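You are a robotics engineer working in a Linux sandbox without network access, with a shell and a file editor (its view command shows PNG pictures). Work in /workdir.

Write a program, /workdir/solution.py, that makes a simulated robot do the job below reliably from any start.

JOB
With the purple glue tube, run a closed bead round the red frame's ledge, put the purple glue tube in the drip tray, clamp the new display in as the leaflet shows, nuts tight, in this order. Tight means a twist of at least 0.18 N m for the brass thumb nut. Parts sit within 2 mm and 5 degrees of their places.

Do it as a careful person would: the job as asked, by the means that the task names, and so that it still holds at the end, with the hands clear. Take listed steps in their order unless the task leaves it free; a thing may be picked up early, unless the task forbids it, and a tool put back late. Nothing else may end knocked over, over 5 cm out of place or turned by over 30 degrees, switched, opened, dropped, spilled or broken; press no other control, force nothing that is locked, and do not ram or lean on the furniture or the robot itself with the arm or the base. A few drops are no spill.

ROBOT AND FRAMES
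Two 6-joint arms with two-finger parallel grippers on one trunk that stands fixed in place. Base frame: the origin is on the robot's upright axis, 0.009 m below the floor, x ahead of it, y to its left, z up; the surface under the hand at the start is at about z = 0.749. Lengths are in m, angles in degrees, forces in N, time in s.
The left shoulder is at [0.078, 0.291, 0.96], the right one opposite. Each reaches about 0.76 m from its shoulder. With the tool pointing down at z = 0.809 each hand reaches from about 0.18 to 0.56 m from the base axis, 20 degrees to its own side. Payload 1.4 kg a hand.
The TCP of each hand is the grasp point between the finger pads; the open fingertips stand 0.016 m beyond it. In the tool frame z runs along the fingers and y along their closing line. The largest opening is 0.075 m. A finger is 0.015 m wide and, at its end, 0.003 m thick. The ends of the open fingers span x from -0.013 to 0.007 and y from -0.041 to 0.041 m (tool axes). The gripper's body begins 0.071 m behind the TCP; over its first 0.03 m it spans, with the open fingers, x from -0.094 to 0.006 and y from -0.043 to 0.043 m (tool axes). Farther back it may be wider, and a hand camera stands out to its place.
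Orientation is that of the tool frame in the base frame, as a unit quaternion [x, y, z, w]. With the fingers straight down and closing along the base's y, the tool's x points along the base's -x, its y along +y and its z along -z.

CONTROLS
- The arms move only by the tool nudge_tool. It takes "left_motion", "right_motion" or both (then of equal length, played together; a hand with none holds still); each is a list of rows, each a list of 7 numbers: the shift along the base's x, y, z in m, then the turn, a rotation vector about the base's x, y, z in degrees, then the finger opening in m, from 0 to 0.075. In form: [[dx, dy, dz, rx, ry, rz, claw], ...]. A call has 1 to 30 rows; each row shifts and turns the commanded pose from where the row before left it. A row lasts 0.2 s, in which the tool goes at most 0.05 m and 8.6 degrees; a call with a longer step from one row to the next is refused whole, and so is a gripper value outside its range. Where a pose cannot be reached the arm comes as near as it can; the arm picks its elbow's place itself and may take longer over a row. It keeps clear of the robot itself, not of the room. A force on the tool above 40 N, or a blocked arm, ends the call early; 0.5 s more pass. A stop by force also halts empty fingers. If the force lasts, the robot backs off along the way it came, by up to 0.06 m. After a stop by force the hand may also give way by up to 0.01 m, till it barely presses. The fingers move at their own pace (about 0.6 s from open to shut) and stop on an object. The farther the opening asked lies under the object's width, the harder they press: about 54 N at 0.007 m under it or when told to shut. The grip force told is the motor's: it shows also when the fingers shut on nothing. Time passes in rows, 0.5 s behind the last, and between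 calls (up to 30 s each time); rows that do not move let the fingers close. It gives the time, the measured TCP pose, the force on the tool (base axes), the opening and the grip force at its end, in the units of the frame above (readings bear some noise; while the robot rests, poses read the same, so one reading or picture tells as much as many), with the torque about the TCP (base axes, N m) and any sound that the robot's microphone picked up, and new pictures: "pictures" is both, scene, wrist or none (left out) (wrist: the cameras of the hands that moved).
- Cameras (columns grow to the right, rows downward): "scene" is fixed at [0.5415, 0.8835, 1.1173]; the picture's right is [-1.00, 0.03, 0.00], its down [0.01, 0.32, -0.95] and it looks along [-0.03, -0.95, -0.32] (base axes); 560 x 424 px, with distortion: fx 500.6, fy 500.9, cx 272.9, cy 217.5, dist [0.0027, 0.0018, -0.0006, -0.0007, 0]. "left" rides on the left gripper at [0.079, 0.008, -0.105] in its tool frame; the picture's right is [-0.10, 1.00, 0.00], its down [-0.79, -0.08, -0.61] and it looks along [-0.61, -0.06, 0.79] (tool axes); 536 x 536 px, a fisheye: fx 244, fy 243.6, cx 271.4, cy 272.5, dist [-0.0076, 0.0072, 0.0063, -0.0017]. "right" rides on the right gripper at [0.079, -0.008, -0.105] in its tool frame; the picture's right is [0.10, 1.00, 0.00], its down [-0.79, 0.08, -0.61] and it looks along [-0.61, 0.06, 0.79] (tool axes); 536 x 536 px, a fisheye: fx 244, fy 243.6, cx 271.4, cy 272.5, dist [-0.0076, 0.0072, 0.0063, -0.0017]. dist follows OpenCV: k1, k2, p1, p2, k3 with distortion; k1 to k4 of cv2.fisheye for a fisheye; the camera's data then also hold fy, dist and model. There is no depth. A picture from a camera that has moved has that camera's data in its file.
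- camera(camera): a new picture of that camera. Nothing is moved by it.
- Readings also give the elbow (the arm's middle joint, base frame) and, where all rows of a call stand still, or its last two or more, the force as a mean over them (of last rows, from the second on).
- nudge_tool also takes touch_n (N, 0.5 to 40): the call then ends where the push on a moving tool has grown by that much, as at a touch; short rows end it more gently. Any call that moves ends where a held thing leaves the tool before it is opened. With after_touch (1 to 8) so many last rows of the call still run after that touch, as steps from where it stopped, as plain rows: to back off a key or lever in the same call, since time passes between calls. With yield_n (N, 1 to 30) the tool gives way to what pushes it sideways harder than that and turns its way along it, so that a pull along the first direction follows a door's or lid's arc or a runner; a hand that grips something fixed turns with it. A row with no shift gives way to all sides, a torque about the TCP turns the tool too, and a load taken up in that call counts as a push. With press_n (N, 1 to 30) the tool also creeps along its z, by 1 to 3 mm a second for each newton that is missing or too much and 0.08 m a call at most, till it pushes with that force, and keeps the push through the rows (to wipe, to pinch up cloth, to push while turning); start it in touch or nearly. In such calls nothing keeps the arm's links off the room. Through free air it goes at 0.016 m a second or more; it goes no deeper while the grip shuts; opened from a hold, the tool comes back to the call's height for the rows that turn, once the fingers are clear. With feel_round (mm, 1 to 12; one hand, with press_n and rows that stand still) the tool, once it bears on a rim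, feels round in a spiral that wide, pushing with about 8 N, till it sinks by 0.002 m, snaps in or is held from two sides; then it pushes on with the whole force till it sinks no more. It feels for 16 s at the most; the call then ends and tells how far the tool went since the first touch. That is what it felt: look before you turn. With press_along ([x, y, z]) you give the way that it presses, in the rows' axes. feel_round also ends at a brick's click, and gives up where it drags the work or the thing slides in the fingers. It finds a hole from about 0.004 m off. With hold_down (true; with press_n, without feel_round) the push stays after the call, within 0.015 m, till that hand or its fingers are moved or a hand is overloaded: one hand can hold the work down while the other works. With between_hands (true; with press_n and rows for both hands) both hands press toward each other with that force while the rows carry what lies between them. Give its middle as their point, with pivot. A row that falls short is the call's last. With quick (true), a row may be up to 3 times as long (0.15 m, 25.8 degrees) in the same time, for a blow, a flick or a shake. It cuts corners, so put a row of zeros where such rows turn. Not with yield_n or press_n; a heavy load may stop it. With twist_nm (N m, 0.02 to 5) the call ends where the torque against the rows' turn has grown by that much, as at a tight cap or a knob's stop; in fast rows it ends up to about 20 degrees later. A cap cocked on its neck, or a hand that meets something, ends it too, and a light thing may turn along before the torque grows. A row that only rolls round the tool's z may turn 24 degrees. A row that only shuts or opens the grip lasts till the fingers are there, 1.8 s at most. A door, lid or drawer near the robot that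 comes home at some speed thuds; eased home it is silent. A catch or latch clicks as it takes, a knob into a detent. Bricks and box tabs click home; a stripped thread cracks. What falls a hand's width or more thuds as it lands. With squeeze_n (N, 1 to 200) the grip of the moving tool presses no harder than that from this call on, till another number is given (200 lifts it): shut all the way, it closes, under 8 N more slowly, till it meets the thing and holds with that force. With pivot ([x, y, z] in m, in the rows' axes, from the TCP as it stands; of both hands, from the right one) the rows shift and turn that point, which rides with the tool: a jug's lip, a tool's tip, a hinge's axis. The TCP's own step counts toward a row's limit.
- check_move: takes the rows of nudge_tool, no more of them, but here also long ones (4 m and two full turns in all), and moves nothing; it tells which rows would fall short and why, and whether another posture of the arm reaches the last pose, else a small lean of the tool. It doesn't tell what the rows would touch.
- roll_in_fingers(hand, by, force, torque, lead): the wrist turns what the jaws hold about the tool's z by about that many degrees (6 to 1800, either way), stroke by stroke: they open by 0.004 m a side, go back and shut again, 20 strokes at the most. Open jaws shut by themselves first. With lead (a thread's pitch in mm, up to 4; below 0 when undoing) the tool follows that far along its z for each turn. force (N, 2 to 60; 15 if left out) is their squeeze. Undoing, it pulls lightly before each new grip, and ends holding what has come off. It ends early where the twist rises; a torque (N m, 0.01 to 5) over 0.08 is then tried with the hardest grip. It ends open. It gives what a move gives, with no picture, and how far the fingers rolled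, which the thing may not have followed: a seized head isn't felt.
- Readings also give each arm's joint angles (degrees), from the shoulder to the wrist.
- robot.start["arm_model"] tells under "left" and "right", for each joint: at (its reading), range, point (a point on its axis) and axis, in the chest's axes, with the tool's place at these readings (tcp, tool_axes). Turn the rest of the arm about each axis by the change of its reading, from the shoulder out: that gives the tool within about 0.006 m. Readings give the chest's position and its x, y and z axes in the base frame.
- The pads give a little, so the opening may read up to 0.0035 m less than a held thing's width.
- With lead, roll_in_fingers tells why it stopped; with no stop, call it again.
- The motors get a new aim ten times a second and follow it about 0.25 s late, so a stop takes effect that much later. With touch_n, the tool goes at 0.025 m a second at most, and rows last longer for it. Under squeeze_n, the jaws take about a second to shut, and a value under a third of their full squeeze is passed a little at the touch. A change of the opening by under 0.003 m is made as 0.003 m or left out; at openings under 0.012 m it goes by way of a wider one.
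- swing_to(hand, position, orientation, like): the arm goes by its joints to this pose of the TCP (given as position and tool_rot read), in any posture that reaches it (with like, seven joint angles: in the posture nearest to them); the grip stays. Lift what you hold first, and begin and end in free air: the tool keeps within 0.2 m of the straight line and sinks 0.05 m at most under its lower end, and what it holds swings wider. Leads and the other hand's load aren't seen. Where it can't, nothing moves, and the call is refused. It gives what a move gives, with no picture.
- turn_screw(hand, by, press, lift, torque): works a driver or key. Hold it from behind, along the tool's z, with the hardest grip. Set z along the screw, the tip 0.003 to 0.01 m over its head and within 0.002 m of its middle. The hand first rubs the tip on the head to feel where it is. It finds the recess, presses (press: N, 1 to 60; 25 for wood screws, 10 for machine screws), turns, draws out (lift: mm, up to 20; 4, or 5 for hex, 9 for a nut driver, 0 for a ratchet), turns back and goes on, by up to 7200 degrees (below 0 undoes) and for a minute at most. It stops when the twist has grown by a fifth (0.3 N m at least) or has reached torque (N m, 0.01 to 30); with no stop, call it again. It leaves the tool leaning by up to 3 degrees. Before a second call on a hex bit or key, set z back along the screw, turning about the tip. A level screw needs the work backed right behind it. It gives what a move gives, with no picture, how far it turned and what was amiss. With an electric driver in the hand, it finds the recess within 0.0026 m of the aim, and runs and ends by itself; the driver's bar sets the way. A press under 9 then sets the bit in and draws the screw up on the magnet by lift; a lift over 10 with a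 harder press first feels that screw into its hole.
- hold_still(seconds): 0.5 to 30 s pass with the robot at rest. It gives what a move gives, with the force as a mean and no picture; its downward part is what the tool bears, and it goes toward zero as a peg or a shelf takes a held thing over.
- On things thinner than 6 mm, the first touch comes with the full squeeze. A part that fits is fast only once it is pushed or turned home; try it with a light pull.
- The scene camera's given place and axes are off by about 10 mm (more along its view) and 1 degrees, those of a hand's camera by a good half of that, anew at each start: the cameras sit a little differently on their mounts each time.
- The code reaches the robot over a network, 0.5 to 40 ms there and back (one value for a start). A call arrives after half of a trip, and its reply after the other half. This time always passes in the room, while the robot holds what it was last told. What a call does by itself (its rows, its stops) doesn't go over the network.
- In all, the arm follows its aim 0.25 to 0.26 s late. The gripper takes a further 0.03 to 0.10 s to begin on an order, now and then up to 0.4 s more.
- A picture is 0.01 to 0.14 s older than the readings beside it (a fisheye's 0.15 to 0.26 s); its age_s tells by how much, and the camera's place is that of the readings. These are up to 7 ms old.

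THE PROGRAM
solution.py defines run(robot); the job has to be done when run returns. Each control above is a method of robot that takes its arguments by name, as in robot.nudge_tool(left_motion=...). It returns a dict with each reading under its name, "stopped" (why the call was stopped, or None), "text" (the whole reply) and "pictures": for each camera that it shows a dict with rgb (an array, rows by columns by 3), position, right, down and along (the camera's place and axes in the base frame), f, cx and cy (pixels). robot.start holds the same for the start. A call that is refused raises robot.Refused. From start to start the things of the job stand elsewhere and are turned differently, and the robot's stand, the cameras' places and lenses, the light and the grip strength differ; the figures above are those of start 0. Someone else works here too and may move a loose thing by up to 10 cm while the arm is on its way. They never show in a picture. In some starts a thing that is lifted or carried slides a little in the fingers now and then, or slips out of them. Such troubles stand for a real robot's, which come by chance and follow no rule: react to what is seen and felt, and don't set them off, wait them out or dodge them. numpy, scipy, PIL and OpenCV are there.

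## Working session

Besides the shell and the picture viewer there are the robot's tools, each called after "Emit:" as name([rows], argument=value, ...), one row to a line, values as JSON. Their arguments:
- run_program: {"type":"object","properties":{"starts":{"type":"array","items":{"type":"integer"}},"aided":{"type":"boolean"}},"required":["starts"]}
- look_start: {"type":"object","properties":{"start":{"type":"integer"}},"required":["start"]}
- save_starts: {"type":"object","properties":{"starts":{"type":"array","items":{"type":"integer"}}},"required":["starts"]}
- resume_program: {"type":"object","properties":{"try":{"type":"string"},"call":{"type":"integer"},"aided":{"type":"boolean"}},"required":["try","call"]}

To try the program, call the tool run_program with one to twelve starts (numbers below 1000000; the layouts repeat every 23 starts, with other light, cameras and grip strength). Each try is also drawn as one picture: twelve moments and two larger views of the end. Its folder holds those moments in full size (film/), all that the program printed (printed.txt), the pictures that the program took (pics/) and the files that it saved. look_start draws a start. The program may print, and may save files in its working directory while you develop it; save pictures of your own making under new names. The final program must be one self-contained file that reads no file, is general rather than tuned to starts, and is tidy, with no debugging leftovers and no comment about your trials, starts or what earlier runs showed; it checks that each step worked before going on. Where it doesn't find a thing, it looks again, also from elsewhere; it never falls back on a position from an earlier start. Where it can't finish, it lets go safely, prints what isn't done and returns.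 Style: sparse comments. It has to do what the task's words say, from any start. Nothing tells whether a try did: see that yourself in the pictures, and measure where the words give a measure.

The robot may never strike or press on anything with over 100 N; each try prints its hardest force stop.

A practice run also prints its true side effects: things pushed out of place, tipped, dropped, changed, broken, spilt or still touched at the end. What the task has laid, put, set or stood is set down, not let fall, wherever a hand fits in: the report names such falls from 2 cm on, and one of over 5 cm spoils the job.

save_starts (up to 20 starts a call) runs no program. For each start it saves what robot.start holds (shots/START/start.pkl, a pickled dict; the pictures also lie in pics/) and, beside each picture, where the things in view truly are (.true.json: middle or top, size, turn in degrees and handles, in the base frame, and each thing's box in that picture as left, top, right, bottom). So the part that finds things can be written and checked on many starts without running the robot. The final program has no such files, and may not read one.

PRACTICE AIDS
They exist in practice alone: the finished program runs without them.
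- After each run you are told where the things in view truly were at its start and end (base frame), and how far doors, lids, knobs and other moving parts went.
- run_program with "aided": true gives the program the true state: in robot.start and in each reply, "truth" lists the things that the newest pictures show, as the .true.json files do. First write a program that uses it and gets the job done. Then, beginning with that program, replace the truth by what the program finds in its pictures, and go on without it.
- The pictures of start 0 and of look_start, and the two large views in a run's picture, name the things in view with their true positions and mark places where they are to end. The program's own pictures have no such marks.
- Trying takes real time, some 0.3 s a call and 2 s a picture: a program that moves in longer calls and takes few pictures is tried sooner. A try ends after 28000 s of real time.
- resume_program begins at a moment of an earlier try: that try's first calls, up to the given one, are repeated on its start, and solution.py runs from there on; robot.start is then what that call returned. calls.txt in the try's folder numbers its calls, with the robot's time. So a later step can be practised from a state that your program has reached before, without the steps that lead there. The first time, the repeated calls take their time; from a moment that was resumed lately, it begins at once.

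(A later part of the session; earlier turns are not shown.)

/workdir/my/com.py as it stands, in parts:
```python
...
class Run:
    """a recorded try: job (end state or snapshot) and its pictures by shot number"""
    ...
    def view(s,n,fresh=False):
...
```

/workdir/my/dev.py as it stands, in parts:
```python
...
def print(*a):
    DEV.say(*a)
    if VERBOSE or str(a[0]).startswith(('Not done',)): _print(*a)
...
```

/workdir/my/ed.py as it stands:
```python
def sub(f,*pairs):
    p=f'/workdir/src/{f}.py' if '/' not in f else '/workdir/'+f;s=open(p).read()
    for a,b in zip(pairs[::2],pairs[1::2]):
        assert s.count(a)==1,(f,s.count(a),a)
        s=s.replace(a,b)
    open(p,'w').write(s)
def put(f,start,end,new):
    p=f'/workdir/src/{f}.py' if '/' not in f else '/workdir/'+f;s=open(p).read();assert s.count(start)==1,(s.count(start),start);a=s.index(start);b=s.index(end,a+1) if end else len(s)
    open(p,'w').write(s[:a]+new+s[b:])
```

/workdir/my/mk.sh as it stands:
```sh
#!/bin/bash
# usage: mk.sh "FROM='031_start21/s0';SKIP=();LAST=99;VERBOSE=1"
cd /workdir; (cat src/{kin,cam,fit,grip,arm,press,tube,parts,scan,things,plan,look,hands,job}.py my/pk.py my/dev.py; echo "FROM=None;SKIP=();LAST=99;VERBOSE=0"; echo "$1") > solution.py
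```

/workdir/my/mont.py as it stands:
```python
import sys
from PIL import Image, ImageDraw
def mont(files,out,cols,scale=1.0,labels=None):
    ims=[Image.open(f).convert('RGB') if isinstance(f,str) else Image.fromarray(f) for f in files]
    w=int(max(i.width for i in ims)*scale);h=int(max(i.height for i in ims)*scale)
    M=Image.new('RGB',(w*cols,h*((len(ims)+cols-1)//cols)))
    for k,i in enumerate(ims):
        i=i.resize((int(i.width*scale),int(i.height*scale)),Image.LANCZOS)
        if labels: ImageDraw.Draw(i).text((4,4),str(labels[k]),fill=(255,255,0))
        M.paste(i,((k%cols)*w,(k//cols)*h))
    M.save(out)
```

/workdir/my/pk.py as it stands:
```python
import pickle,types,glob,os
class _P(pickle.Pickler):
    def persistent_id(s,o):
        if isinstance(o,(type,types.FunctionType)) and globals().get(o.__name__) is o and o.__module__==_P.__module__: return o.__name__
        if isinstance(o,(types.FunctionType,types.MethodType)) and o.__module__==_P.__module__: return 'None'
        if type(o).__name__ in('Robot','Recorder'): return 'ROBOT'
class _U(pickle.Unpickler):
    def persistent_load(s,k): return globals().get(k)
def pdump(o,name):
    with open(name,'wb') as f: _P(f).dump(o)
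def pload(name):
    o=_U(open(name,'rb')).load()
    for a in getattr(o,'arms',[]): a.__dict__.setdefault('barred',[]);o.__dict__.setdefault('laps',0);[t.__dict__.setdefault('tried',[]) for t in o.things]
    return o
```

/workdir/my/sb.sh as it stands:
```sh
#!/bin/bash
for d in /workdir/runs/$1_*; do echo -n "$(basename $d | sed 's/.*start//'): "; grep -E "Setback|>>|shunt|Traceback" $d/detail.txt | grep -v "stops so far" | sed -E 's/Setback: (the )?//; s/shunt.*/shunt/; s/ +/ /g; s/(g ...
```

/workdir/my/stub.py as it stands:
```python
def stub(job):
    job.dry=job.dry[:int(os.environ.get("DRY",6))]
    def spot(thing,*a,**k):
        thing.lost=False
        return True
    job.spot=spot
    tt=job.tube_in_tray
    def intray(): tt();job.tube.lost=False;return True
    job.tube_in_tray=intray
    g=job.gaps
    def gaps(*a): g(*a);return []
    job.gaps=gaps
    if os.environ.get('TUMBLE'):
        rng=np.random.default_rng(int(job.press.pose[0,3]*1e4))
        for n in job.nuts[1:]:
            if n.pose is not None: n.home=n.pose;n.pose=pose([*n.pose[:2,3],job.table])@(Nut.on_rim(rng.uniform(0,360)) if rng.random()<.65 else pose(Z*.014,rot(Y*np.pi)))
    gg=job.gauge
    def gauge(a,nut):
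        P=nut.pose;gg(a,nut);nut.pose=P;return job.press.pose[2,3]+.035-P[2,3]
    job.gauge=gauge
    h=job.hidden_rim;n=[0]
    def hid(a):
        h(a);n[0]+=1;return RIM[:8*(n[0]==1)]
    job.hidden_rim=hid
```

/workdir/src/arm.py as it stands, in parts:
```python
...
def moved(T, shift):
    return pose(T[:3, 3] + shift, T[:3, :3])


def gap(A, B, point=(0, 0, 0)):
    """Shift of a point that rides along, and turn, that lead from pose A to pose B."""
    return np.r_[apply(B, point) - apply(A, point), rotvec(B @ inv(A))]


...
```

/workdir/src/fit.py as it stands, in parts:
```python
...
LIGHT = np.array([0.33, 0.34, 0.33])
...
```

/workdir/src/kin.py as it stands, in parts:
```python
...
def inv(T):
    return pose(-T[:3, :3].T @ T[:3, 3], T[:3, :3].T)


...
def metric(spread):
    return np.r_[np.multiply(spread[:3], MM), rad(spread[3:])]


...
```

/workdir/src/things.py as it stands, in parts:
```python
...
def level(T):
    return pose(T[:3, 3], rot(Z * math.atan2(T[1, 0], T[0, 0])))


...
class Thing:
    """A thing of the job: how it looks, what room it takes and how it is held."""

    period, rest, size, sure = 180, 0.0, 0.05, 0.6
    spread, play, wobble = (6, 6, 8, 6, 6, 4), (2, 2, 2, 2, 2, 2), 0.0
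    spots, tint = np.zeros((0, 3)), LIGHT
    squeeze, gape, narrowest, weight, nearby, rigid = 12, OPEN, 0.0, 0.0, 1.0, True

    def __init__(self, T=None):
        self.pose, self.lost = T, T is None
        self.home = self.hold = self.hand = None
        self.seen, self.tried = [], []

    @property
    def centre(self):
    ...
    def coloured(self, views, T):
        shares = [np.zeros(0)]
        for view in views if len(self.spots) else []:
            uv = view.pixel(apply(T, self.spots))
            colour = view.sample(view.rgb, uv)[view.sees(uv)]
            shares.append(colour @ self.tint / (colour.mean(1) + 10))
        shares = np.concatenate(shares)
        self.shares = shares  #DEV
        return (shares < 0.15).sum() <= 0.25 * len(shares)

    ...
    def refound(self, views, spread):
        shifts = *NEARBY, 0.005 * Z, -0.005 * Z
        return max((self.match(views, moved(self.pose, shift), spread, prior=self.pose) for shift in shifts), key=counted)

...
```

```bash
cd /workdir && sed -n 24,42p my/smoke.py | cut -c1-220
```

```text
        for k in s.q:
            rows=kw.get(k+'_motion')
            if not rows: continue
            assert len(rows)<=30;json.dumps(kw)
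            for r in rows+[[0]*6+rows[-1][6:]]*3:
                assert norm(r[:3])<=.05 and norm(r[3:6])<=8.6 and 0<=r[6]<=.075,r
                A=s.aim[k];s.aim[k]=pose(A[:3,3]+r[:3],rot(rad(r[3:6]))@A[:3,:3]);c=s.ch[k].inverse(s.aim[k]);s.c[k]=s.c[k]+.7*(c-s.c[k])
                m=s.c[k]-Friction.USUAL[0];s.q[k]=np.clip(s.q[k],m-Friction.USUAL[1]+(JOINTS==0)*Arm.PLAY,m+Friction.USUAL[1]-(JOINTS==0)*Arm.PLAY)
            s.t+=.2*len(rows)+.5;a=s.job.arms[k=='right'];th=min((t for t in s.job.things if hasattr(t,'width')),key=lambda t:t.distance(a.tool[None,:3,3])+.005*(t in s.job.fitted[:3]))
            s.op[k]=max(rows[-1][6],((a.load or th).width-.001)*(rows[-1][6]<.01));s.turned=abs(sum(r[5] for r in rows))>4 or s.turned and rows[-1][6]<.01
        return s.reply()
    def swing_to(s,hand,position,orientation,like): s.aim[hand]=pose(position,Rotation.from_quat(orientation).as_matrix());return s.reply()
    def hold_still(s,seconds): s.t+=seconds;return s.reply()
    def camera(s,camera): return {'pictures':s.start['pictures']}
def world(s):
    st=pickle.load(open(f'/workdir/shots/{s}/start.pkl','rb'));rb=Sim(st);T=[]
    for f in sorted(glob.glob(f'/workdir/shots/{s}/pics/*.true.json')):
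        d=json.load(open(f));T+=d if isinstance(d,list) else d['things']
    job=rb.job=Job(rb);tr={t['name']:t for t in T}
```

```bash
cd /workdir && sed -i 's/((a.load or th).width-.001)\*(rows\[-1\]\[6\]<.01))/((a.load or th).width-.001)*(rows[-1][6]<.01 or th.name=="display"))/' my/smoke.py && DRY=4 python my/smoke.py 3 22 2>&1 | tail -3; my/mk.sh ""
```

```text
3 5 96 126 206 261 337 408 596 656 825 943 1168 1227 1398 1463 1470 cpu 55
22 6 101 135 217 267 337 412 579 644 811 881 1047 1118 1285 1339 1346 cpu 35
```

Emit:
run_program(starts=[138,139,142,144,145,147,148,149,151,152,158,153], aided=true)

```text
start 138: the program ran to its end; ended at 4051 s after 2922 calls; force stops 0; side effects: none; picture: runs/056_start138/film.png
truly, at the start (base frame, m): purple glue tube middle [0.619, 0.012, 0.825], turned 13.0 degrees; red frame middle [0.506, 0.077, 0.752], turned 174.0 degrees; drip top [0.692, 0.205, 0.74], turned -94.0 degrees; new display middle [0.476, 0.345, 0.749], turned 170.0 degrees; rubber press pad middle [0.58, 0.328, 0.753], turned -100.0 degrees; clear press plate middle [0.507, -0.112, 0.766], turned 179.0 degrees; brass thumb nut middle [0.481, 0.203, 0.746], turned -50.0 degrees; brass thumb nut middle [0.707, 0.045, 0.743], turned -76.0 degrees; brass thumb nut middle [0.333, -0.117, 0.743], turned 22.0 degrees; brass thumb nut middle [0.5, -0.32, 0.743], turned -46.0 degrees; clamp rest middle [0.497, -0.158, 0.742], turned -96.0 degrees; display rest middle [0.525, 0.337, 0.742], turned -100.0 degrees; glue stand middle [0.619, 0.012, 0.767], turned -77.0 degrees; teal mister middle [0.489, -0.388, 0.79], turned -96.0 degrees; drip tray middle [0.692, 0.205, 0.745], turned -94.0 degrees; cleaning caddy middle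 [0.361, -0.456, 0.753], turned -96.0 degrees
truly, at the end (base frame, m): purple glue tube middle [0.689, 0.206, 0.751], turned -10.0 degrees; red frame middle [0.505, 0.077, 0.752], turned 174.0 degrees; drip top [0.692, 0.205, 0.74], turned -94.0 degrees; new display middle [0.505, 0.078, 0.754], turned 174.0 degrees; rubber press pad middle [0.505, 0.078, 0.759], turned 85.0 degrees; clear press plate middle [0.506, 0.078, 0.781], turned -96.0 degrees; brass thumb nut middle [0.562, 0.138, 0.778], turned -143.0 degrees; brass thumb nut middle [0.549, 0.007, 0.778], turned -44.0 degrees; brass thumb nut middle [0.463, 0.148, 0.778], turned 10.0 degrees; brass thumb nut middle [0.449, 0.017, 0.778], turned -113.0 degrees; cleaning caddy middle [0.361, -0.456, 0.753], turned -96.0 degrees; yellow lens brush middle [0.471, -0.467, 0.788], turned -96.0 degrees; teal mister middle [0.489, -0.388, 0.79], turned -96.0 degrees; orange squeegee middle [0.473, -0.543, 0.767], turned -76.0 degrees; red dust blower middle [0.581, -0.468, 0.795], turned -96.0 degrees; display rest middle [0.525, 0.337, 0.742], turned -100.0 degrees
0:90.6 1:90.6 2:1170.1 3:1207.8 4:1564.1 5:1643.7 6:1908.2 7:2072.6 8:2287.8 9:2458.8 10:2643.3 11:2812.9 12:3055.8 13:3164.1 14:3347.3 15:4029.8 16:4040.4 pics 441 cpu 261

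start 139: the program ran to its end; ended at 3368 s after 2481 calls; force stops 0; side effects: none; picture: runs/056_start139/film.png
truly, at the start (base frame, m): purple glue tube middle [0.59, -0.012, 0.836], turned 0.0 degrees; red frame middle [0.446, -0.007, 0.762], turned 175.0 degrees; drip top [0.631, 0.168, 0.751], turned -95.0 degrees; new display middle [0.383, 0.225, 0.76], turned -172.0 degrees; rubber press pad middle [0.487, 0.24, 0.764], turned -82.0 degrees; clear press plate middle [0.521, -0.238, 0.777], turned -47.0 degrees; brass thumb nut middle [0.304, -0.279, 0.76], turned -144.0 degrees; brass thumb nut middle [0.334, -0.046, 0.754], turned 102.0 degrees; brass thumb nut middle [0.486, -0.397, 0.754], turned 94.0 degrees; brass thumb nut middle [0.265, -0.22, 0.754], turned -9.0 degrees; clamp rest middle [0.441, -0.243, 0.753], turned -95.0 degrees; display rest middle [0.432, 0.232, 0.753], turned -82.0 degrees; glue stand middle [0.59, -0.012, 0.778], turned -90.0 degrees; teal mister middle [0.437, -0.473, 0.801], turned -95.0 degrees; drip tray middle [0.631, 0.168, 0.756], turned -95.0 degrees; blue swab tube middle [0.538, -0.466, 0.788], turned -95.0 degrees
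truly, at the end (base frame, m): purple glue tube middle [0.632, 0.171, 0.762], turned -9.0 degrees; red frame middle [0.445, -0.007, 0.762], turned 175.0 degrees; drip top [0.631, 0.168, 0.751], turned -95.0 degrees; new display middle [0.446, -0.006, 0.764], turned 175.0 degrees; rubber press pad middle [0.446, -0.006, 0.77], turned -95.0 degrees; clear press plate middle [0.447, -0.006, 0.791], turned -95.0 degrees; brass thumb nut middle [0.49, -0.077, 0.789], turned -157.0 degrees; brass thumb nut middle [0.401, 0.063, 0.789], turned 121.0 degrees; brass thumb nut middle [0.501, 0.055, 0.789], turned 178.0 degrees; brass thumb nut middle [0.39, -0.069, 0.789], turned 22.0 degrees; cleaning caddy middle [0.311, -0.543, 0.764], turned -95.0 degrees; teal mister middle [0.437, -0.473, 0.801], turned -95.0 degrees; yellow lens brush middle [0.421, -0.552, 0.799], turned -95.0 degrees; orange squeegee middle [0.425, -0.628, 0.778], turned -75.0 degrees; blue swab tube middle [0.538, -0.466, 0.788], turned -95.0 degrees; red dust blower middle [0.531, -0.551, 0.806], turned -95.0 degrees
Not done: pad and plate in their places at the end
0:93.6 1:93.6 2:1128.7 3:1163.4 4:1241.9 5:1335.2 6:1496.0 7:1704.8 8:1891.2 9:1977.1 10:2150.4 11:2230.7 12:2417.6 13:2536.4 14:2721.8 15:3303.9 16:3358.3 pics 398 cpu 204

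start 142: the program ran to its end; ended at 3245 s after 2307 calls; force stops 0; side effects: none; picture: runs/056_start142/film.png
truly, at the start (base frame, m): purple glue tube middle [0.542, 0.017, 0.83], turned -1.0 degrees; red frame middle [0.394, 0.083, 0.756], turned 176.0 degrees; drip top [0.555, 0.297, 0.744], turned -101.0 degrees; new display middle [0.314, 0.338, 0.754], turned 163.0 degrees; rubber press pad middle [0.414, 0.308, 0.757], turned -107.0 degrees; clear press plate middle [0.535, -0.144, 0.767], turned -100.0 degrees; brass thumb nut middle [0.3, 0.103, 0.747], turned 19.0 degrees; brass thumb nut middle [0.25, 0.117, 0.747], turned -174.0 degrees; brass thumb nut middle [0.293, -0.069, 0.753], turned 95.0 degrees; brass thumb nut middle [0.461, -0.297, 0.747], turned 115.0 degrees; yellow lens brush middle [0.379, -0.462, 0.793], turned -94.0 degrees; teal mister middle [0.394, -0.383, 0.795], turned -94.0 degrees; cleaning caddy middle [0.269, -0.455, 0.757], turned -94.0 degrees; orange squeegee middle [0.384, -0.538, 0.771], turned -74.0 degrees; display rest middle [0.361, 0.324, 0.747], turned -107.0 degrees; red dust blower middle [0.489, -0.459, 0.799], turned -94.0 degrees
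truly, at the end (base frame, m): purple glue tube middle [0.55, 0.293, 0.755], turned 0.0 degrees; red frame middle [0.395, 0.084, 0.756], turned 176.0 degrees; drip top [0.555, 0.297, 0.744], turned -101.0 degrees; new display middle [0.395, 0.084, 0.758], turned 176.0 degrees; rubber press pad middle [0.395, 0.083, 0.764], turned 87.0 degrees; clear press plate middle [0.395, 0.083, 0.785], turned -94.0 degrees; brass thumb nut middle [0.34, 0.02, 0.783], turned 162.0 degrees; brass thumb nut middle [0.348, 0.152, 0.783], turned 167.0 degrees; brass thumb nut middle [0.448, 0.146, 0.782], turned -114.0 degrees; brass thumb nut middle [0.44, 0.014, 0.782], turned 133.0 degrees; yellow lens brush middle [0.379, -0.462, 0.793], turned -94.0 degrees; cleaning caddy middle [0.269, -0.455, 0.757], turned -94.0 degrees; teal mister middle [0.394, -0.383, 0.795], turned -94.0 degrees; orange squeegee middle [0.384, -0.538, 0.771], turned -74.0 degrees; display rest middle [0.361, 0.324, 0.747], turned -107.0 degrees; red dust blower middle [0.489, -0.459, 0.799], turned -94.0 degrees
Not done: pad and plate in their places at the end
0:94.0 1:94.0 2:976.5 3:1011.9 4:1210.2 5:1295.2 6:1436.5 7:1537.1 8:1718.5 9:1837.0 10:2014.5 11:2113.4 12:2299.6 13:2409.2 14:2591.9 15:3193.0 16:3235.8 pics 391 cpu 199

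start 144: the program ran to its end; ended at 3840 s after 2853 calls; force stops 0; side effects: none; picture: runs/056_start144/film.png
truly, at the start (base frame, m): purple glue tube middle [0.545, 0.046, 0.82], turned 1.0 degrees; red frame middle [0.386, 0.044, 0.746], turned -179.0 degrees; drip top [0.548, 0.248, 0.735], turned -88.0 degrees; new display middle [0.305, 0.302, 0.744], turned -176.0 degrees; rubber press pad middle [0.409, 0.309, 0.748], turned -86.0 degrees; clear press plate middle [0.455, -0.274, 0.756], turned -3.0 degrees; brass thumb nut middle [0.555, -0.069, 0.738], turned -13.0 degrees; brass thumb nut middle [0.294, -0.002, 0.738], turned 131.0 degrees; brass thumb nut middle [0.437, -0.092, 0.744], turned 39.0 degrees; brass thumb nut middle [0.337, -0.341, 0.738], turned 2.0 degrees; clamp rest middle [0.379, -0.182, 0.737], turned -86.0 degrees; display rest middle [0.355, 0.305, 0.737], turned -86.0 degrees; drip tray middle [0.548, 0.248, 0.74], turned -88.0 degrees; glue stand middle [0.545, 0.046, 0.762], turned -89.0 degrees; teal mister middle [0.428, -0.42, 0.785], turned -89.0 degrees; blue swab tube middle [0.528, -0.403, 0.772], turned -89.0 degrees
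truly, at the end (base frame, m): purple glue tube middle [0.548, 0.243, 0.746], turned 15.0 degrees; red frame middle [0.386, 0.044, 0.746], turned -179.0 degrees; drip top [0.548, 0.248, 0.735], turned -88.0 degrees; new display middle [0.386, 0.044, 0.748], turned -178.0 degrees; rubber press pad middle [0.386, 0.044, 0.754], turned -88.0 degrees; clear press plate middle [0.387, 0.044, 0.775], turned 91.0 degrees; brass thumb nut middle [0.435, 0.111, 0.773], turned -38.0 degrees; brass thumb nut middle [0.335, 0.108, 0.773], turned -105.0 degrees; brass thumb nut middle [0.438, -0.021, 0.773], turned -154.0 degrees; brass thumb nut middle [0.338, -0.024, 0.773], turned 14.0 degrees; yellow lens brush middle [0.421, -0.501, 0.783], turned -89.0 degrees; teal mister middle [0.428, -0.42, 0.785], turned -89.0 degrees; cleaning caddy middle [0.311, -0.503, 0.748], turned -89.0 degrees; orange squeegee middle [0.432, -0.575, 0.762], turned -69.0 degrees; display rest middle [0.355, 0.305, 0.737], turned -86.0 degrees; blue swab tube middle [0.528, -0.403, 0.772], turned -89.0 degrees
Not done: pad and plate in their places at the end
0:94.8 1:94.8 2:1040.2 3:1075.6 4:1151.5 5:1218.9 6:2063.1 7:2162.4 8:2340.4 9:2426.5 10:2602.2 11:2718.7 12:2911.6 13:3014.7 14:3199.9 15:3784.5 16:3830.6 pics 504 cpu 302

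start 145: the program ran to its end; ended at 3535 s after 2580 calls; force stops 0; side effects: none; picture: runs/056_start145/film.png
truly, at the start (base frame, m): purple glue tube middle [0.639, -0.089, 0.83], turned -32.0 degrees; red frame middle [0.492, -0.054, 0.757], turned 174.0 degrees; drip top [0.688, 0.172, 0.745], turned -93.0 degrees; new display middle [0.447, 0.209, 0.755], turned 168.0 degrees; rubber press pad middle [0.55, 0.188, 0.758], turned -102.0 degrees; clear press plate middle [0.579, -0.314, 0.772], turned -23.0 degrees; brass thumb nut middle [0.378, -0.002, 0.748], turned -128.0 degrees; brass thumb nut middle [0.371, -0.095, 0.748], turned 12.0 degrees; brass thumb nut middle [0.37, -0.381, 0.754], turned 73.0 degrees; brass thumb nut middle [0.41, -0.413, 0.749], turned -161.0 degrees; clamp rest middle [0.497, -0.325, 0.748], turned -99.0 degrees; display rest middle [0.496, 0.199, 0.748], turned -102.0 degrees; glue stand middle [0.639, -0.089, 0.772], turned -122.0 degrees; teal mister middle [0.477, -0.519, 0.796], turned -96.0 degrees; blue swab tube middle [0.578, -0.514, 0.782], turned -96.0 degrees; drip tray middle [0.688, 0.172, 0.75], turned -93.0 degrees
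truly, at the end (base frame, m): purple glue tube middle [0.676, 0.175, 0.756], turned -4.0 degrees; red frame middle [0.491, -0.053, 0.757], turned 174.0 degrees; drip top [0.687, 0.172, 0.745], turned -93.0 degrees; new display middle [0.491, -0.053, 0.759], turned 174.0 degrees; rubber press pad middle [0.492, -0.053, 0.764], turned -96.0 degrees; clear press plate middle [0.493, -0.053, 0.786], turned 84.0 degrees; brass thumb nut middle [0.448, 0.017, 0.784], turned 172.0 degrees; brass thumb nut middle [0.548, 0.007, 0.783], turned 15.0 degrees; brass thumb nut middle [0.436, -0.115, 0.784], turned -136.0 degrees; brass thumb nut middle [0.535, -0.124, 0.783], turned -172.0 degrees; cleaning caddy middle [0.35, -0.588, 0.758], turned -96.0 degrees; teal mister middle [0.477, -0.519, 0.796], turned -96.0 degrees; yellow lens brush middle [0.459, -0.598, 0.794], turned -96.0 degrees; clamp rest middle [0.498, -0.325, 0.748], turned -99.0 degrees; orange squeegee middle [0.462, -0.674, 0.772], turned -76.0 degrees; blue swab tube middle [0.578, -0.514, 0.782], turned -96.0 degrees
Not done: pad and plate in their places at the end
0:91.2 1:91.2 2:1064.6 3:1096.5 4:1180.2 5:1259.0 6:1416.4 7:1553.8 8:1799.1 9:1892.6 10:2060.4 11:2253.1 12:2442.4 13:2588.7 14:2775.2 15:3485.2 16:3524.6 pics 404 cpu 218

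start 147: the program ran to its end; ended at 3255 s after 2353 calls; force stops 0; side effects: none; picture: runs/056_start147/film.png
truly, at the start (base frame, m): purple glue tube middle [0.552, -0.051, 0.82], turned -33.0 degrees; red frame middle [0.432, -0.032, 0.746], turned 180.0 degrees; drip top [0.603, 0.196, 0.735], turned -96.0 degrees; new display middle [0.364, 0.206, 0.744], turned -178.0 degrees; rubber press pad middle [0.469, 0.209, 0.748], turned -88.0 degrees; clear press plate middle [0.519, -0.345, 0.758], turned -122.0 degrees; brass thumb nut middle [0.282, -0.022, 0.738], turned 50.0 degrees; brass thumb nut middle [0.288, -0.157, 0.738], turned 56.0 degrees; brass thumb nut middle [0.343, -0.096, 0.738], turned -27.0 degrees; brass thumb nut middle [0.544, -0.138, 0.738], turned 45.0 degrees; display rest middle [0.414, 0.207, 0.737], turned -88.0 degrees; clamp rest middle [0.447, -0.267, 0.737], turned -90.0 degrees; glue stand middle [0.552, -0.051, 0.762], turned -123.0 degrees; drip tray middle [0.603, 0.196, 0.74], turned -96.0 degrees
truly, at the end (base frame, m): purple glue tube middle [0.598, 0.19, 0.746], turned 5.0 degrees; red frame middle [0.432, -0.031, 0.746], turned -180.0 degrees; drip top [0.603, 0.196, 0.735], turned -96.0 degrees; new display middle [0.432, -0.031, 0.749], turned -180.0 degrees; rubber press pad middle [0.433, -0.031, 0.754], turned -90.0 degrees; clear press plate middle [0.432, -0.031, 0.775], turned -90.0 degrees; brass thumb nut middle [0.482, 0.034, 0.773], turned 66.0 degrees; brass thumb nut middle [0.382, -0.098, 0.773], turned 36.0 degrees; brass thumb nut middle [0.382, 0.034, 0.773], turned 114.0 degrees; brass thumb nut middle [0.482, -0.098, 0.773], turned 23.0 degrees; cleaning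 caddy middle [0.341, -0.576, 0.748], turned -90.0 degrees; teal mister middle [0.461, -0.497, 0.785], turned -90.0 degrees; yellow lens brush middle [0.451, -0.577, 0.783], turned -90.0 degrees; spares rest middle [0.491, 0.542, 0.737], turned -90.0 degrees; clamp rest middle [0.447, -0.267, 0.737], turned -90.0 degrees; display rest middle [0.414, 0.207, 0.737], turned -88.0 degrees
0:91.9 1:91.9 2:1003.9 3:1045.6 4:1138.7 5:1230.6 6:1426.0 7:1591.3 8:1779.8 9:1865.5 10:2043.3 11:2144.8 12:2332.7 13:2455.2 14:2628.8 15:3216.6 16:3243.2 pics 395 cpu 216

start 148: the program ran to its end; ended at 3397 s after 2509 calls; force stops 0; side effects: none; picture: runs/056_start148/film.png
truly, at the start (base frame, m): purple glue tube middle [0.628, 0.057, 0.823], turned -14.0 degrees; red frame middle [0.473, 0.112, 0.749], turned -176.0 degrees; drip top [0.63, 0.31, 0.737], turned -88.0 degrees; new display middle [0.392, 0.338, 0.747], turned -165.0 degrees; rubber press pad middle [0.493, 0.365, 0.75], turned -75.0 degrees; clear press plate middle [0.611, -0.19, 0.759], turned -84.0 degrees; brass thumb nut middle [0.486, -0.027, 0.746], turned -135.0 degrees; brass thumb nut middle [0.477, -0.134, 0.746], turned -28.0 degrees; brass thumb nut middle [0.391, -0.067, 0.746], turned 97.0 degrees; brass thumb nut middle [0.386, 0.02, 0.74], turned 166.0 degrees; cleaning caddy middle [0.425, -0.438, 0.75], turned -86.0 degrees; display rest middle [0.44, 0.351, 0.74], turned -75.0 degrees; yellow lens brush middle [0.535, -0.429, 0.786], turned -86.0 degrees; teal mister middle [0.539, -0.349, 0.788], turned -86.0 degrees; orange squeegee middle [0.551, -0.503, 0.764], turned -66.0 degrees; drip tray middle [0.63, 0.31, 0.742], turned -88.0 degrees
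truly, at the end (base frame, m): purple glue tube middle [0.625, 0.314, 0.749], turned -13.0 degrees; red frame middle [0.473, 0.112, 0.749], turned -176.0 degrees; drip top [0.63, 0.31, 0.737], turned -88.0 degrees; new display middle [0.473, 0.113, 0.751], turned -176.0 degrees; rubber press pad middle [0.474, 0.113, 0.757], turned -85.0 degrees; clear press plate middle [0.474, 0.113, 0.778], turned -85.0 degrees; brass thumb nut middle [0.528, 0.05, 0.775], turned -102.0 degrees; brass thumb nut middle [0.429, 0.043, 0.776], turned 168.0 degrees; brass thumb nut middle [0.518, 0.182, 0.775], turned -45.0 degrees; brass thumb nut middle [0.418, 0.174, 0.776], turned -85.0 degrees; cleaning caddy middle [0.425, -0.438, 0.75], turned -86.0 degrees; yellow lens brush middle [0.535, -0.429, 0.786], turned -86.0 degrees; display rest middle [0.44, 0.351, 0.74], turned -75.0 degrees; teal mister middle [0.539, -0.349, 0.788], turned -86.0 degrees; orange squeegee middle [0.551, -0.503, 0.764], turned -66.0 degrees; red dust blower middle [0.644, -0.411, 0.792], turned -86.0 degrees
Not done: pad and plate in their places at the end
0:94.3 1:94.3 2:1004.3 3:1045.4 4:1132.4 5:1229.8 6:1375.3 7:1486.8 8:1667.3 9:1823.1 10:1997.4 11:2135.8 12:2340.5 13:2484.1 14:2662.3 15:3313.8 16:3387.4 pics 414 cpu 214

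start 149: the program ran to its end; ended at 3293 s after 2421 calls; force stops 0; side effects: none; picture: runs/056_start149/film.png
truly, at the start (base frame, m): purple glue tube middle [0.564, 0.115, 0.819], turned 2.0 degrees; red frame middle [0.435, 0.145, 0.746], turned -177.0 degrees; drip top [0.638, 0.289, 0.734], turned -87.0 degrees; new display middle [0.374, 0.383, 0.743], turned -173.0 degrees; rubber press pad middle [0.478, 0.395, 0.747], turned -83.0 degrees; clear press plate middle [0.53, -0.164, 0.758], turned 103.0 degrees; brass thumb nut middle [0.277, -0.043, 0.737], turned 131.0 degrees; brass thumb nut middle [0.521, 0.005, 0.738], turned -101.0 degrees; brass thumb nut middle [0.312, 0.075, 0.737], turned 142.0 degrees; cleaning caddy middle [0.37, -0.404, 0.747], turned -87.0 degrees; yellow lens brush middle [0.48, -0.399, 0.783], turned -87.0 degrees; teal mister middle [0.486, -0.318, 0.785], turned -87.0 degrees; orange squeegee middle [0.493, -0.473, 0.761], turned -67.0 degrees; display rest middle [0.424, 0.389, 0.737], turned -83.0 degrees; red dust blower middle [0.589, -0.384, 0.789], turned -87.0 degrees; blue swab tube middle [0.585, -0.299, 0.771], turned -87.0 degrees
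truly, at the end (base frame, m): purple glue tube middle [0.629, 0.293, 0.745], turned -15.0 degrees; red frame middle [0.434, 0.145, 0.746], turned -177.0 degrees; drip top [0.638, 0.289, 0.734], turned -87.0 degrees; new display middle [0.435, 0.146, 0.748], turned -178.0 degrees; rubber press pad middle [0.435, 0.145, 0.753], turned 93.0 degrees; clear press plate middle [0.435, 0.144, 0.775], turned 93.0 degrees; brass thumb nut middle [0.388, 0.077, 0.772], turned -108.0 degrees; brass thumb nut middle [0.488, 0.081, 0.772], turned -114.0 degrees; brass thumb nut middle [0.482, 0.213, 0.772], turned -37.0 degrees; brass thumb nut middle [0.382, 0.208, 0.772], turned -163.0 degrees; cleaning caddy middle [0.37, -0.404, 0.747], turned -87.0 degrees; display rest middle [0.424, 0.389, 0.737], turned -83.0 degrees; yellow lens brush middle [0.48, -0.399, 0.783], turned -87.0 degrees; orange squeegee middle [0.493, -0.473, 0.761], turned -67.0 degrees; teal mister middle [0.486, -0.318, 0.785], turned -87.0 degrees; blue port board middle [0.468, 0.676, 0.746], turned -87.0 degrees
0:87.8 1:87.8 2:937.4 3:973.2 4:1070.4 5:1172.3 6:1384.1 7:1560.7 8:1744.7 9:1873.2 10:2055.3 11:2250.8 12:2436.3 13:2524.5 14:2713.2 15:3272.6 16:3283.6 pics 397 cpu 216

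start 151: the program ran to its end; ended at 4683 s after 3551 calls; force stops 0; side effects: none; picture: runs/056_start151/film.png
truly, at the start (base frame, m): purple glue tube middle [0.671, 0.014, 0.83], turned 4.0 degrees; red frame middle [0.502, 0.101, 0.757], turned 175.0 degrees; drip top [0.672, 0.196, 0.745], turned -78.0 degrees; new display middle [0.413, 0.349, 0.754], turned 174.0 degrees; rubber press pad middle [0.518, 0.337, 0.758], turned -96.0 degrees; clear press plate middle [0.629, -0.138, 0.771], turned -12.0 degrees; brass thumb nut middle [0.396, -0.276, 0.748], turned -32.0 degrees; brass thumb nut middle [0.371, 0.129, 0.748], turned -88.0 degrees; brass thumb nut middle [0.351, -0.133, 0.748], turned -141.0 degrees; brass thumb nut middle [0.506, -0.047, 0.754], turned -110.0 degrees; clamp rest middle [0.547, -0.123, 0.747], turned -95.0 degrees; teal mister middle [0.489, -0.365, 0.795], turned -95.0 degrees; display rest middle [0.463, 0.343, 0.747], turned -96.0 degrees; cleaning caddy middle [0.362, -0.434, 0.758], turned -95.0 degrees; yellow lens brush middle [0.471, -0.444, 0.793], turned -95.0 degrees; blue swab tube middle [0.59, -0.359, 0.782], turned -95.0 degrees
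truly, at the end (base frame, m): purple glue tube middle [0.665, 0.197, 0.756], turned 4.0 degrees; red frame middle [0.503, 0.1, 0.757], turned 175.0 degrees; drip top [0.672, 0.196, 0.745], turned -78.0 degrees; new display middle [0.502, 0.101, 0.759], turned 175.0 degrees; rubber press pad middle [0.503, 0.101, 0.764], turned -95.0 degrees; clear press plate middle [0.503, 0.102, 0.785], turned 85.0 degrees; brass thumb nut middle [0.446, 0.04, 0.783], turned -81.0 degrees; brass thumb nut middle [0.459, 0.171, 0.783], turned -66.0 degrees; brass thumb nut middle [0.558, 0.162, 0.783], turned -100.0 degrees; brass thumb nut middle [0.546, 0.03, 0.783], turned -161.0 degrees; cleaning caddy middle [0.362, -0.434, 0.758], turned -95.0 degrees; yellow lens brush middle [0.471, -0.444, 0.793], turned -95.0 degrees; teal mister middle [0.489, -0.365, 0.795], turned -95.0 degrees; display rest middle [0.463, 0.343, 0.747], turned -96.0 degrees; orange squeegee middle [0.474, -0.519, 0.772], turned -75.0 degrees; red dust blower middle [0.582, -0.444, 0.8], turned -95.0 degrees
0:90.8 1:90.8 2:1167.0 3:1206.7 4:1323.7 5:1396.1 6:2503.1 7:2626.6 8:2827.9 9:2970.6 10:3152.5 11:3233.3 12:3477.6 13:3634.7 14:3817.9 15:4651.0 16:4672.7 pics 547 cpu 359

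start 152: the program ran to its end; ended at 3403 s after 2431 calls; force stops 0; side effects: none; picture: runs/056_start152/film.png
truly, at the start (base frame, m): purple glue tube middle [0.525, -0.152, 0.828], turned -45.0 degrees; red frame middle [0.427, -0.11, 0.754], turned 173.0 degrees; drip top [0.596, 0.018, 0.743], turned -97.0 degrees; new display middle [0.371, 0.141, 0.752], turned 162.0 degrees; rubber press pad middle [0.471, 0.109, 0.756], turned -108.0 degrees; clear press plate middle [0.531, -0.372, 0.765], turned 100.0 degrees; brass thumb nut middle [0.418, -0.514, 0.746], turned 50.0 degrees; brass thumb nut middle [0.334, -0.207, 0.746], turned 5.0 degrees; brass thumb nut middle [0.293, -0.021, 0.746], turned 101.0 degrees; brass thumb nut middle [0.357, -0.034, 0.746], turned -142.0 degrees; clamp rest middle [0.392, -0.355, 0.745], turned -94.0 degrees; display rest middle [0.419, 0.126, 0.745], turned -108.0 degrees; glue stand middle [0.525, -0.152, 0.77], turned -136.0 degrees; teal mister middle [0.403, -0.576, 0.793], turned -97.0 degrees; blue swab tube middle [0.504, -0.572, 0.78], turned -97.0 degrees; yellow lens brush middle [0.383, -0.654, 0.791], turned -97.0 degrees
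truly, at the end (base frame, m): purple glue tube middle [0.598, 0.012, 0.754], turned 3.0 degrees; red frame middle [0.427, -0.11, 0.754], turned 173.0 degrees; drip top [0.596, 0.018, 0.743], turned -97.0 degrees; new display middle [0.427, -0.11, 0.757], turned 173.0 degrees; rubber press pad middle [0.427, -0.11, 0.762], turned -97.0 degrees; clear press plate middle [0.428, -0.11, 0.783], turned -97.0 degrees; brass thumb nut middle [0.469, -0.182, 0.781], turned 70.0 degrees; brass thumb nut middle [0.37, -0.17, 0.781], turned -12.0 degrees; brass thumb nut middle [0.485, -0.051, 0.781], turned 97.0 degrees; brass thumb nut middle [0.385, -0.039, 0.781], turned -134.0 degrees; teal mister middle [0.403, -0.576, 0.793], turned -97.0 degrees; clamp rest middle [0.392, -0.355, 0.745], turned -94.0 degrees; yellow lens brush middle [0.383, -0.654, 0.791], turned -97.0 degrees; cleaning caddy middle [0.274, -0.641, 0.756], turned -97.0 degrees; blue swab tube middle [0.504, -0.572, 0.78], turned -97.0 degrees; red dust blower middle [0.494, -0.657, 0.798], turned -97.0 degrees
0:100.2 1:100.2 2:954.7 3:995.5 4:1278.3 5:1370.3 6:1508.7 7:1697.8 8:1885.0 9:1983.5 10:2174.1 11:2263.4 12:2431.6 13:2590.9 14:2777.7 15:3378.2 16:3390.3 pics 411 cpu 239

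start 158: the program ran to its end; ended at 3226 s after 2333 calls; force stops 0; side effects: none; picture: runs/056_start158/film.png
truly, at the start (base frame, m): purple glue tube middle [0.586, 0.061, 0.822], turned -1.0 degrees; red frame middle [0.426, 0.059, 0.749], turned 177.0 degrees; drip top [0.603, 0.24, 0.737], turned -99.0 degrees; new display middle [0.325, 0.275, 0.746], turned 173.0 degrees; rubber press pad middle [0.429, 0.264, 0.75], turned -97.0 degrees; clear press plate middle [0.581, -0.237, 0.76], turned 87.0 degrees; brass thumb nut middle [0.287, -0.01, 0.74], turned -90.0 degrees; brass thumb nut middle [0.537, -0.033, 0.74], turned -83.0 degrees; brass thumb nut middle [0.265, -0.118, 0.74], turned -2.0 degrees; brass thumb nut middle [0.357, -0.243, 0.746], turned -6.0 degrees; cleaning caddy middle [0.308, -0.481, 0.75], turned -93.0 degrees; yellow lens brush middle [0.418, -0.487, 0.785], turned -93.0 degrees; teal mister middle [0.432, -0.407, 0.787], turned -93.0 degrees; orange squeegee middle [0.424, -0.562, 0.764], turned -73.0 degrees; display rest middle [0.374, 0.27, 0.739], turned -96.0 degrees; red dust blower middle [0.528, -0.482, 0.792], turned -93.0 degrees
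truly, at the end (base frame, m): purple glue tube middle [0.6, 0.235, 0.748], turned -6.0 degrees; red frame middle [0.426, 0.059, 0.749], turned 177.0 degrees; drip top [0.603, 0.24, 0.737], turned -99.0 degrees; new display middle [0.425, 0.059, 0.751], turned 177.0 degrees; rubber press pad middle [0.426, 0.059, 0.756], turned 87.0 degrees; clear press plate middle [0.426, 0.059, 0.778], turned 87.0 degrees; brass thumb nut middle [0.38, 0.127, 0.775], turned -82.0 degrees; brass thumb nut middle [0.473, -0.01, 0.775], turned 149.0 degrees; brass thumb nut middle [0.48, 0.122, 0.775], turned 61.0 degrees; brass thumb nut middle [0.373, -0.005, 0.775], turned 52.0 degrees; yellow lens brush middle [0.418, -0.487, 0.785], turned -93.0 degrees; cleaning caddy middle [0.308, -0.481, 0.75], turned -93.0 degrees; teal mister middle [0.432, -0.407, 0.787], turned -93.0 degrees; orange squeegee middle [0.424, -0.562, 0.764], turned -73.0 degrees; red dust blower middle [0.528, -0.482, 0.792], turned -93.0 degrees; display rest middle [0.374, 0.27, 0.739], turned -96.0 degrees
Not done: pad and plate in their places at the end
0:88.1 1:88.1 2:942.2 3:977.7 4:1079.8 5:1160.2 6:1288.1 7:1395.9 8:1571.9 9:1668.0 10:1846.3 11:1981.7 12:2170.5 13:2253.0 14:2434.6 15:3147.4 16:3216.7 pics 391 cpu 199

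start 153: the program ran to its end; ended at 3702 s after 2675 calls; force stops 0; side effects: none; picture: runs/056_start153/film.png
truly, at the start (base frame, m): purple glue tube middle [0.664, -0.058, 0.83], turned -34.0 degrees; red frame middle [0.481, -0.043, 0.757], turned 174.0 degrees; drip top [0.66, 0.13, 0.745], turned -94.0 degrees; new display middle [0.41, 0.207, 0.754], turned 166.0 degrees; rubber press pad middle [0.512, 0.181, 0.758], turned -104.0 degrees; clear press plate middle [0.686, -0.264, 0.766], turned -14.0 degrees; brass thumb nut middle [0.424, -0.351, 0.754], turned -111.0 degrees; brass thumb nut middle [0.564, -0.048, 0.748], turned -176.0 degrees; brass thumb nut middle [0.4, 0.012, 0.748], turned -127.0 degrees; brass thumb nut middle [0.306, -0.297, 0.748], turned -114.0 degrees; display rest middle [0.458, 0.195, 0.747], turned -104.0 degrees; clamp rest middle [0.536, -0.289, 0.747], turned -92.0 degrees; glue stand middle [0.664, -0.058, 0.772], turned -124.0 degrees; teal mister middle [0.464, -0.508, 0.795], turned -96.0 degrees
truly, at the end (base frame, m): purple glue tube middle [0.66, 0.132, 0.756], turned -15.0 degrees; red frame middle [0.481, -0.042, 0.757], turned 174.0 degrees; drip top [0.66, 0.13, 0.745], turned -94.0 degrees; new display middle [0.481, -0.043, 0.759], turned 174.0 degrees; rubber press pad middle [0.481, -0.042, 0.764], turned 84.0 degrees; clear press plate middle [0.482, -0.042, 0.786], turned 84.0 degrees; brass thumb nut middle [0.524, -0.113, 0.783], turned 160.0 degrees; brass thumb nut middle [0.538, 0.018, 0.783], turned -58.0 degrees; brass thumb nut middle [0.438, 0.028, 0.783], turned -148.0 degrees; brass thumb nut middle [0.425, -0.103, 0.783], turned 90.0 degrees;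 cleaning caddy middle [0.336, -0.576, 0.758], turned -96.0 degrees; teal mister middle [0.464, -0.508, 0.795], turned -96.0 degrees; yellow lens brush middle [0.445, -0.587, 0.793], turned -96.0 degrees; orange squeegee middle [0.448, -0.662, 0.772], turned -76.0 degrees; blue swab tube middle [0.565, -0.503, 0.782], turned -96.0 degrees; red dust blower middle [0.556, -0.588, 0.8], turned -96.0 degrees
Not done: pad and plate in their places at the end
0:85.3 1:165.9 2:1252.7 3:1285.1 4:1373.6 5:1461.6 6:1583.8 7:1736.3 8:1966.1 9:2119.7 10:2286.5 11:2397.4 12:2586.8 13:2684.0 14:2864.4 15:3650.1 16:3689.8 pics 427 cpu 254
```

```bash
cd /workdir; my/sb.sh 056 | cut -c1-330; for d in runs/056_*; do echo "$(basename $d)"; awk '/== step 15/{f=1;next} f' $d/detail.txt | head -6 | sed -E 's/ +/ /g; s/(rubber|press) //' | cut -c1-150; done
```

```text
138:  | display does not come to rest over its place.[258] | display does not lie flush in the frame.[280] | shunt[375]
139:  | pad is not where it was.[384][386][388][390][392][394][396][398]
142:  | pad is not where it was.[377][379][381][383][385][387][389][391]
144:  | plate catches on a stud.[320] | plate does not come to rest over its place.[362][378] | pad is not where it was.[490][492][494][496][498][500][502][504]
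145:  | >> stopped in row 8 (right hand): the held thing left the tool; the commanded pose i[318] | nut slipped out of the fingers.[318] | nut is not where it was.[345] | pad is not where it was.[390][392][394][396][398][400][402][404]
147:  | nut is not where it was.[291] | pad is not where it was.[391]
148:  | pad is not where it was.[400][402][404][406][408][410][412][414]
149:  | shunt[289]
151:  | plate catches on a stud.[335][373] | plate does not come to rest over its place.[395] | pad is not where it was.[543]
152:  | display does not lie flush in the frame.[252][264] | shunt[369]
153:  | shunt[18] | nut is not where it was.[326] | pad is not where it was.[413][415][417][419][421][423][425][427]
158:  | pad is not where it was.[377][379][381][383][385][387][389][391]
056_start138
[438] anchor left 448 0.61 [ 0.4 0.2 -1.4]
[439] anchor right 643 0.57 [-0.5 -0.4 1.1]
[439] refit pad 197 0.69 True d [-0.3 0.4 -0.9 -0.5 0.7 -0.1] at [-0.4 0.4 7.1 -0.5 0.9 0.3] col [16. 21.] ERR [ 0.8 -0.5 0.1]
[439] check pad [-0.4 0.4 -0.9 -0.6 0.6 -0.1]
[440] anchor left 525 0.72 [-0.1 0.1 -0.5]
[441] anchor right 701 0.62 [-0.3 0.3 -0. ]
056_start139
[383] anchor left 533 0.66 [-0.2 -0.8 -1.1]
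[384] WEAK right 567 0.51 [-0.1 -0.4 1.1]
[384] refit pad 193 0.51 False d [ 0.3 1.2 -0.2 -0.3 -0.2 -0. ] at [ 0.1 1.2 7.7 2.6 -0.2 179.9] col [10. 13.] ERR [ 0.3 0.2 -0.3]
[384] Setback: the pad is not where it was.
[385] anchor left 698 0.72 [ 0.3 0.4 -0. ]
[386] WEAK right 550 0.50 [ 0.5 -0.2 0.3]
056_start142
[376] anchor left 699 0.72 [ 0.8 1.1 -1.5]
[377] anchor right 680 0.59 [-0.5 0.3 1.3]
[377] refit pad 208 0.55 False d [ 0.7 0.9 -0.2 -0.3 -0.6 0. ] at [ 0.5 0.9 7.7 -0.1 0.9 0.2] col [ 8. 14.] ERR [-0.4 0.9 -0.3]
[377] Setback: the pad is not where it was.
[378] anchor left 751 0.75 [0.6 0.2 0.2]
[379] anchor right 665 0.57 [-0.6 0.6 0.4]
056_start144
[489] anchor left 567 0.60 [ 0.3 -0.8 -1.2]
[490] WEAK right 525 0.47 [-1.3 1. 3.5]
[490] refit pad 158 0.49 False d [-0.1 1.3 0.3 -0.3 0.3 -0. ] at [-0.1 1.3 8.1 -0.3 1.2 -0. ] col [12. 19.] ERR [-0.1 1.3 0.1]
[490] Setback: the pad is not where it was.
[491] anchor left 647 0.59 [0.2 0.2 1.3]
[492] WEAK right 544 0.49 [-0.1 0.2 -0. ]
056_start145
[389] anchor left 705 0.61 [-0.1 0.4 1.6]
[390] anchor right 528 0.67 [-0.6 1.9 -1. ]
[390] refit pad 224 0.66 False d [-0. 1.6 1.1 0.1 1.6 0. ] at [-0.2 1.6 8.2 -0.1 1.7 0. ] col [10. 14.] ERR [0. 0.6 1.2]
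[390] Setback: the pad is not where it was.
[391] anchor left 718 0.62 [-0.3 0.4 -0.3]
[392] anchor right 556 0.69 [ 0.2 0.4 -0. ]
056_start147
[390] anchor left 638 0.66 [ 0.3 -0.1 -0.8]
[391] anchor right 694 0.60 [ 0.9 -0.3 1.2]
[391] refit pad 205 0.55 False d [ 0.7 0.8 0.3 -0.4 0.8 0.2] at [ 0.7 0.7 7.5 -0.3 0.9 0.2] col [12. 16.] ERR [-0.3 -0.2 -0.5]
[391] Setback: the pad is not where it was.
[392] anchor left 712 0.62 [0.6 0.2 1.5]
[393] anchor right 691 0.60 [ 0. -0.1 -0.1]
056_start148
[399] anchor left 550 0.64 [ 0.2 0.4 -1.5]
[400] anchor right 656 0.58 [-0.6 1.1 1.1]
[400] refit pad 234 0.71 False d [ 0.6 0.5 -0.8 -0.2 1.8 -0.2] at [ 0.6 0.5 7.2 -0.2 1.8 0.1] col [ 7. 11.] ERR [-0.4 -0.4 -0.8]
[400] Setback: the pad is not where it was.
[401] anchor left 682 0.72 [ 0.3 -0.4 -0.1]
[402] anchor right 645 0.57 [ 0.8 -0.9 0.3]
056_start149
[394] anchor left 535 0.69 [ 0.1 -0.2 -0.4]
[395] WEAK right 620 0.54 [-1.8 2.1 2.5]
[395] refit pad 176 0.53 True d [-0.1 0.5 0.1 -0.3 -1.3 -0.1] at [-0.1 0.5 7.6 -0.5 -0.9 0.1] col [15. 18.] ERR [-0.1 0.5 0.6]
[395] check pad [-0. 0.5 0.1 -0.4 -1.3 -0.1]
[396] anchor left 472 0.61 [-0.1 0.3 0.1]
[397] anchor right 637 0.55 [-0.3 0.3 -0.1]
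056_start151
[542] anchor left 580 0.61 [ 0.2 0.1 -1.6]
[543] WEAK right 622 0.54 [ 3.4 -4.6 -2.2]
[543] refit pad 175 0.53 False d [ 1. 0.5 -0.2 -0.3 1.4 0.2] at [ 1. 0.6 7.6 -2.5 -0.3 -179.4] col [13. 18.] ERR [0.1 0.5 0.6]
[543] Setback: the pad is not where it was.
[544] anchor left 653 0.60 [ 0. 0.3 -0.3]
[545] WEAK right 618 0.53 [-0. 0.1 0. ]
056_start152
[408] anchor left 752 0.65 [0.2 1.4 1.4]
[409] anchor right 545 0.57 [-0.4 1.4 -1.8]
[409] refit pad 220 0.60 True d [-1.1 0.6 1. -0. -0.2 -0.2] at [ -1.1 0.4 8.1 -0.3 -0.1 179.7] col [17. 19.] ERR [-1.2 0.4 0.1]
[409] check pad [ 1.1 -0.4 1. -0. 0.2 -0.2]
[410] anchor left 727 0.63 [-0.3 0. 0.1]
[411] anchor right 641 0.67 [ 0. -0.5 -0. ]
056_start153
[412] anchor left 702 0.63 [-1.4 -0.3 0.6]
[413] anchor right 667 0.70 [-0.3 1. -0.7]
[413] refit pad 232 0.77 False d [-0.2 3.8 -2.4 -0.4 0.4 0.1] at [ -0.5 3.7 4.7 -1.6 -0.6 -179.9] col [10. 12.] ERR [-0.4 2.8 -2.3]
[413] Setback: the pad is not where it was.
[414] anchor left 712 0.64 [ 0.1 -0.6 -1.1]
[415] anchor right 702 0.73 [-0.1 0.2 -0.1]
056_start158
[376] anchor left 513 0.65 [ 0.4 0.4 -0.4]
[377] WEAK right 618 0.54 [-1.7 3.1 2.7]
[377] refit pad 180 0.54 False d [-0.1 0.7 -0.1 -0.7 -1.4 -0.1] at [-0.2 0.7 7.8 -0.6 -0.8 -0. ] col [ 9. 12.] ERR [-0.2 0.7 0.8]
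[377] Setback: the pad is not where it was.
[378] anchor left 664 0.71 [0.4 0.5 0.2]
[379] anchor right 645 0.56 [-0.9 0.1 0.9]
```

```bash
cd /workdir && python - <<'E'
import sys; sys.path.insert(0,'my')
from ed import *
sub('things','''    spots, tint = np.zeros((0, 3)), LIGHT
''','''    spots, tint, tinge = np.zeros((0, 3)), LIGHT, 0.15
''','(shares < 0.15).sum()','(shares < self.tinge).sum()')
E
cat > /tmp/t.py <<'E'
import sys,re,glob; sys.path.insert(0,'my')
from com import *
for d in sorted(glob.glob('runs/056_*')):
    r=Run(d[5:],'s15');job=r.job;n=job.shots;V=[r.view(n+1),r.view(n+2)];job.pad.tinge=.03;out=[]
    for th in (job.pad,job.plate):
        goal=moved(level(th.pose),(job.press.centre-th.centre)*[1,1,0]);th.pose=goal
        f=th.refound(V,(3,3,.3,.1,.1,3))
        out+=[th.name[-5:],f.count,'%.2f'%f.support,f.good,(gap(np.eye(4),inv(goal)@f.pose)/metric(np.ones(6))).round(1)[[0,1,2,5]]]
    print(d[-3:],*out)
E
python /tmp/t.py
```

```text
138 r pad 198 0.70 True [-0.5  0.3 -0.5 -0. ] plate 371 0.69 True [-0.2  0.2  0.6 -0.3]
139 r pad 178 0.47 False [-0.  -1.2 -0.2 -0.3] plate 346 0.63 True [0.9 0.4 0.5 0.2]
142 r pad 215 0.57 True [ 0.6  0.9 -0.1 -0.2] plate 371 0.63 True [-0.8 -0.3  0.2  0.1]
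144 r pad 154 0.48 False [-0.   1.3  0.6  0.2] plate 367 0.63 True [-0.7 -0.5  0.2 -0.4]
145 r pad 211 0.62 True [ 0.2  2.   0.2 -0.1] plate 405 0.74 True [-0.8 -1.2  0.4 -0.1]
147 r pad 201 0.53 True [0.6 0.8 0.4 0.1] plate 399 0.68 True [-0.2 -0.2  0.1  0.2]
148 r pad 210 0.64 True [ 0.5  0.7 -0.6 -0.1] plate 380 0.69 True [ 0.8  0.7  0.6 -0.1]
149 r pad 161 0.48 True [-0.   0.5  0.2 -0. ] plate 392 0.72 True [ 0.5 -0.5  0.7 -0.1]
151 r pad 168 0.51 True [-1.  -0.6  0.1  0.2] plate 385 0.65 True [-0.2 -0.3 -0.2  0.8]
152 r pad 215 0.58 True [ 1.2 -0.3  0.8 -0.2] plate 430 0.74 True [-0.1 -0.4  0.2 -0.1]
153 r pad 234 0.77 True [ 0.4 -1.3 -0.6  0. ] plate 415 0.71 True [-0.6 -0.9  0.1  0.2]
158 r pad 158 0.48 False [-0.1  0.6  0.   0.1] plate 381 0.69 True [ 0.1 -0.2  0.7  0.1]
```

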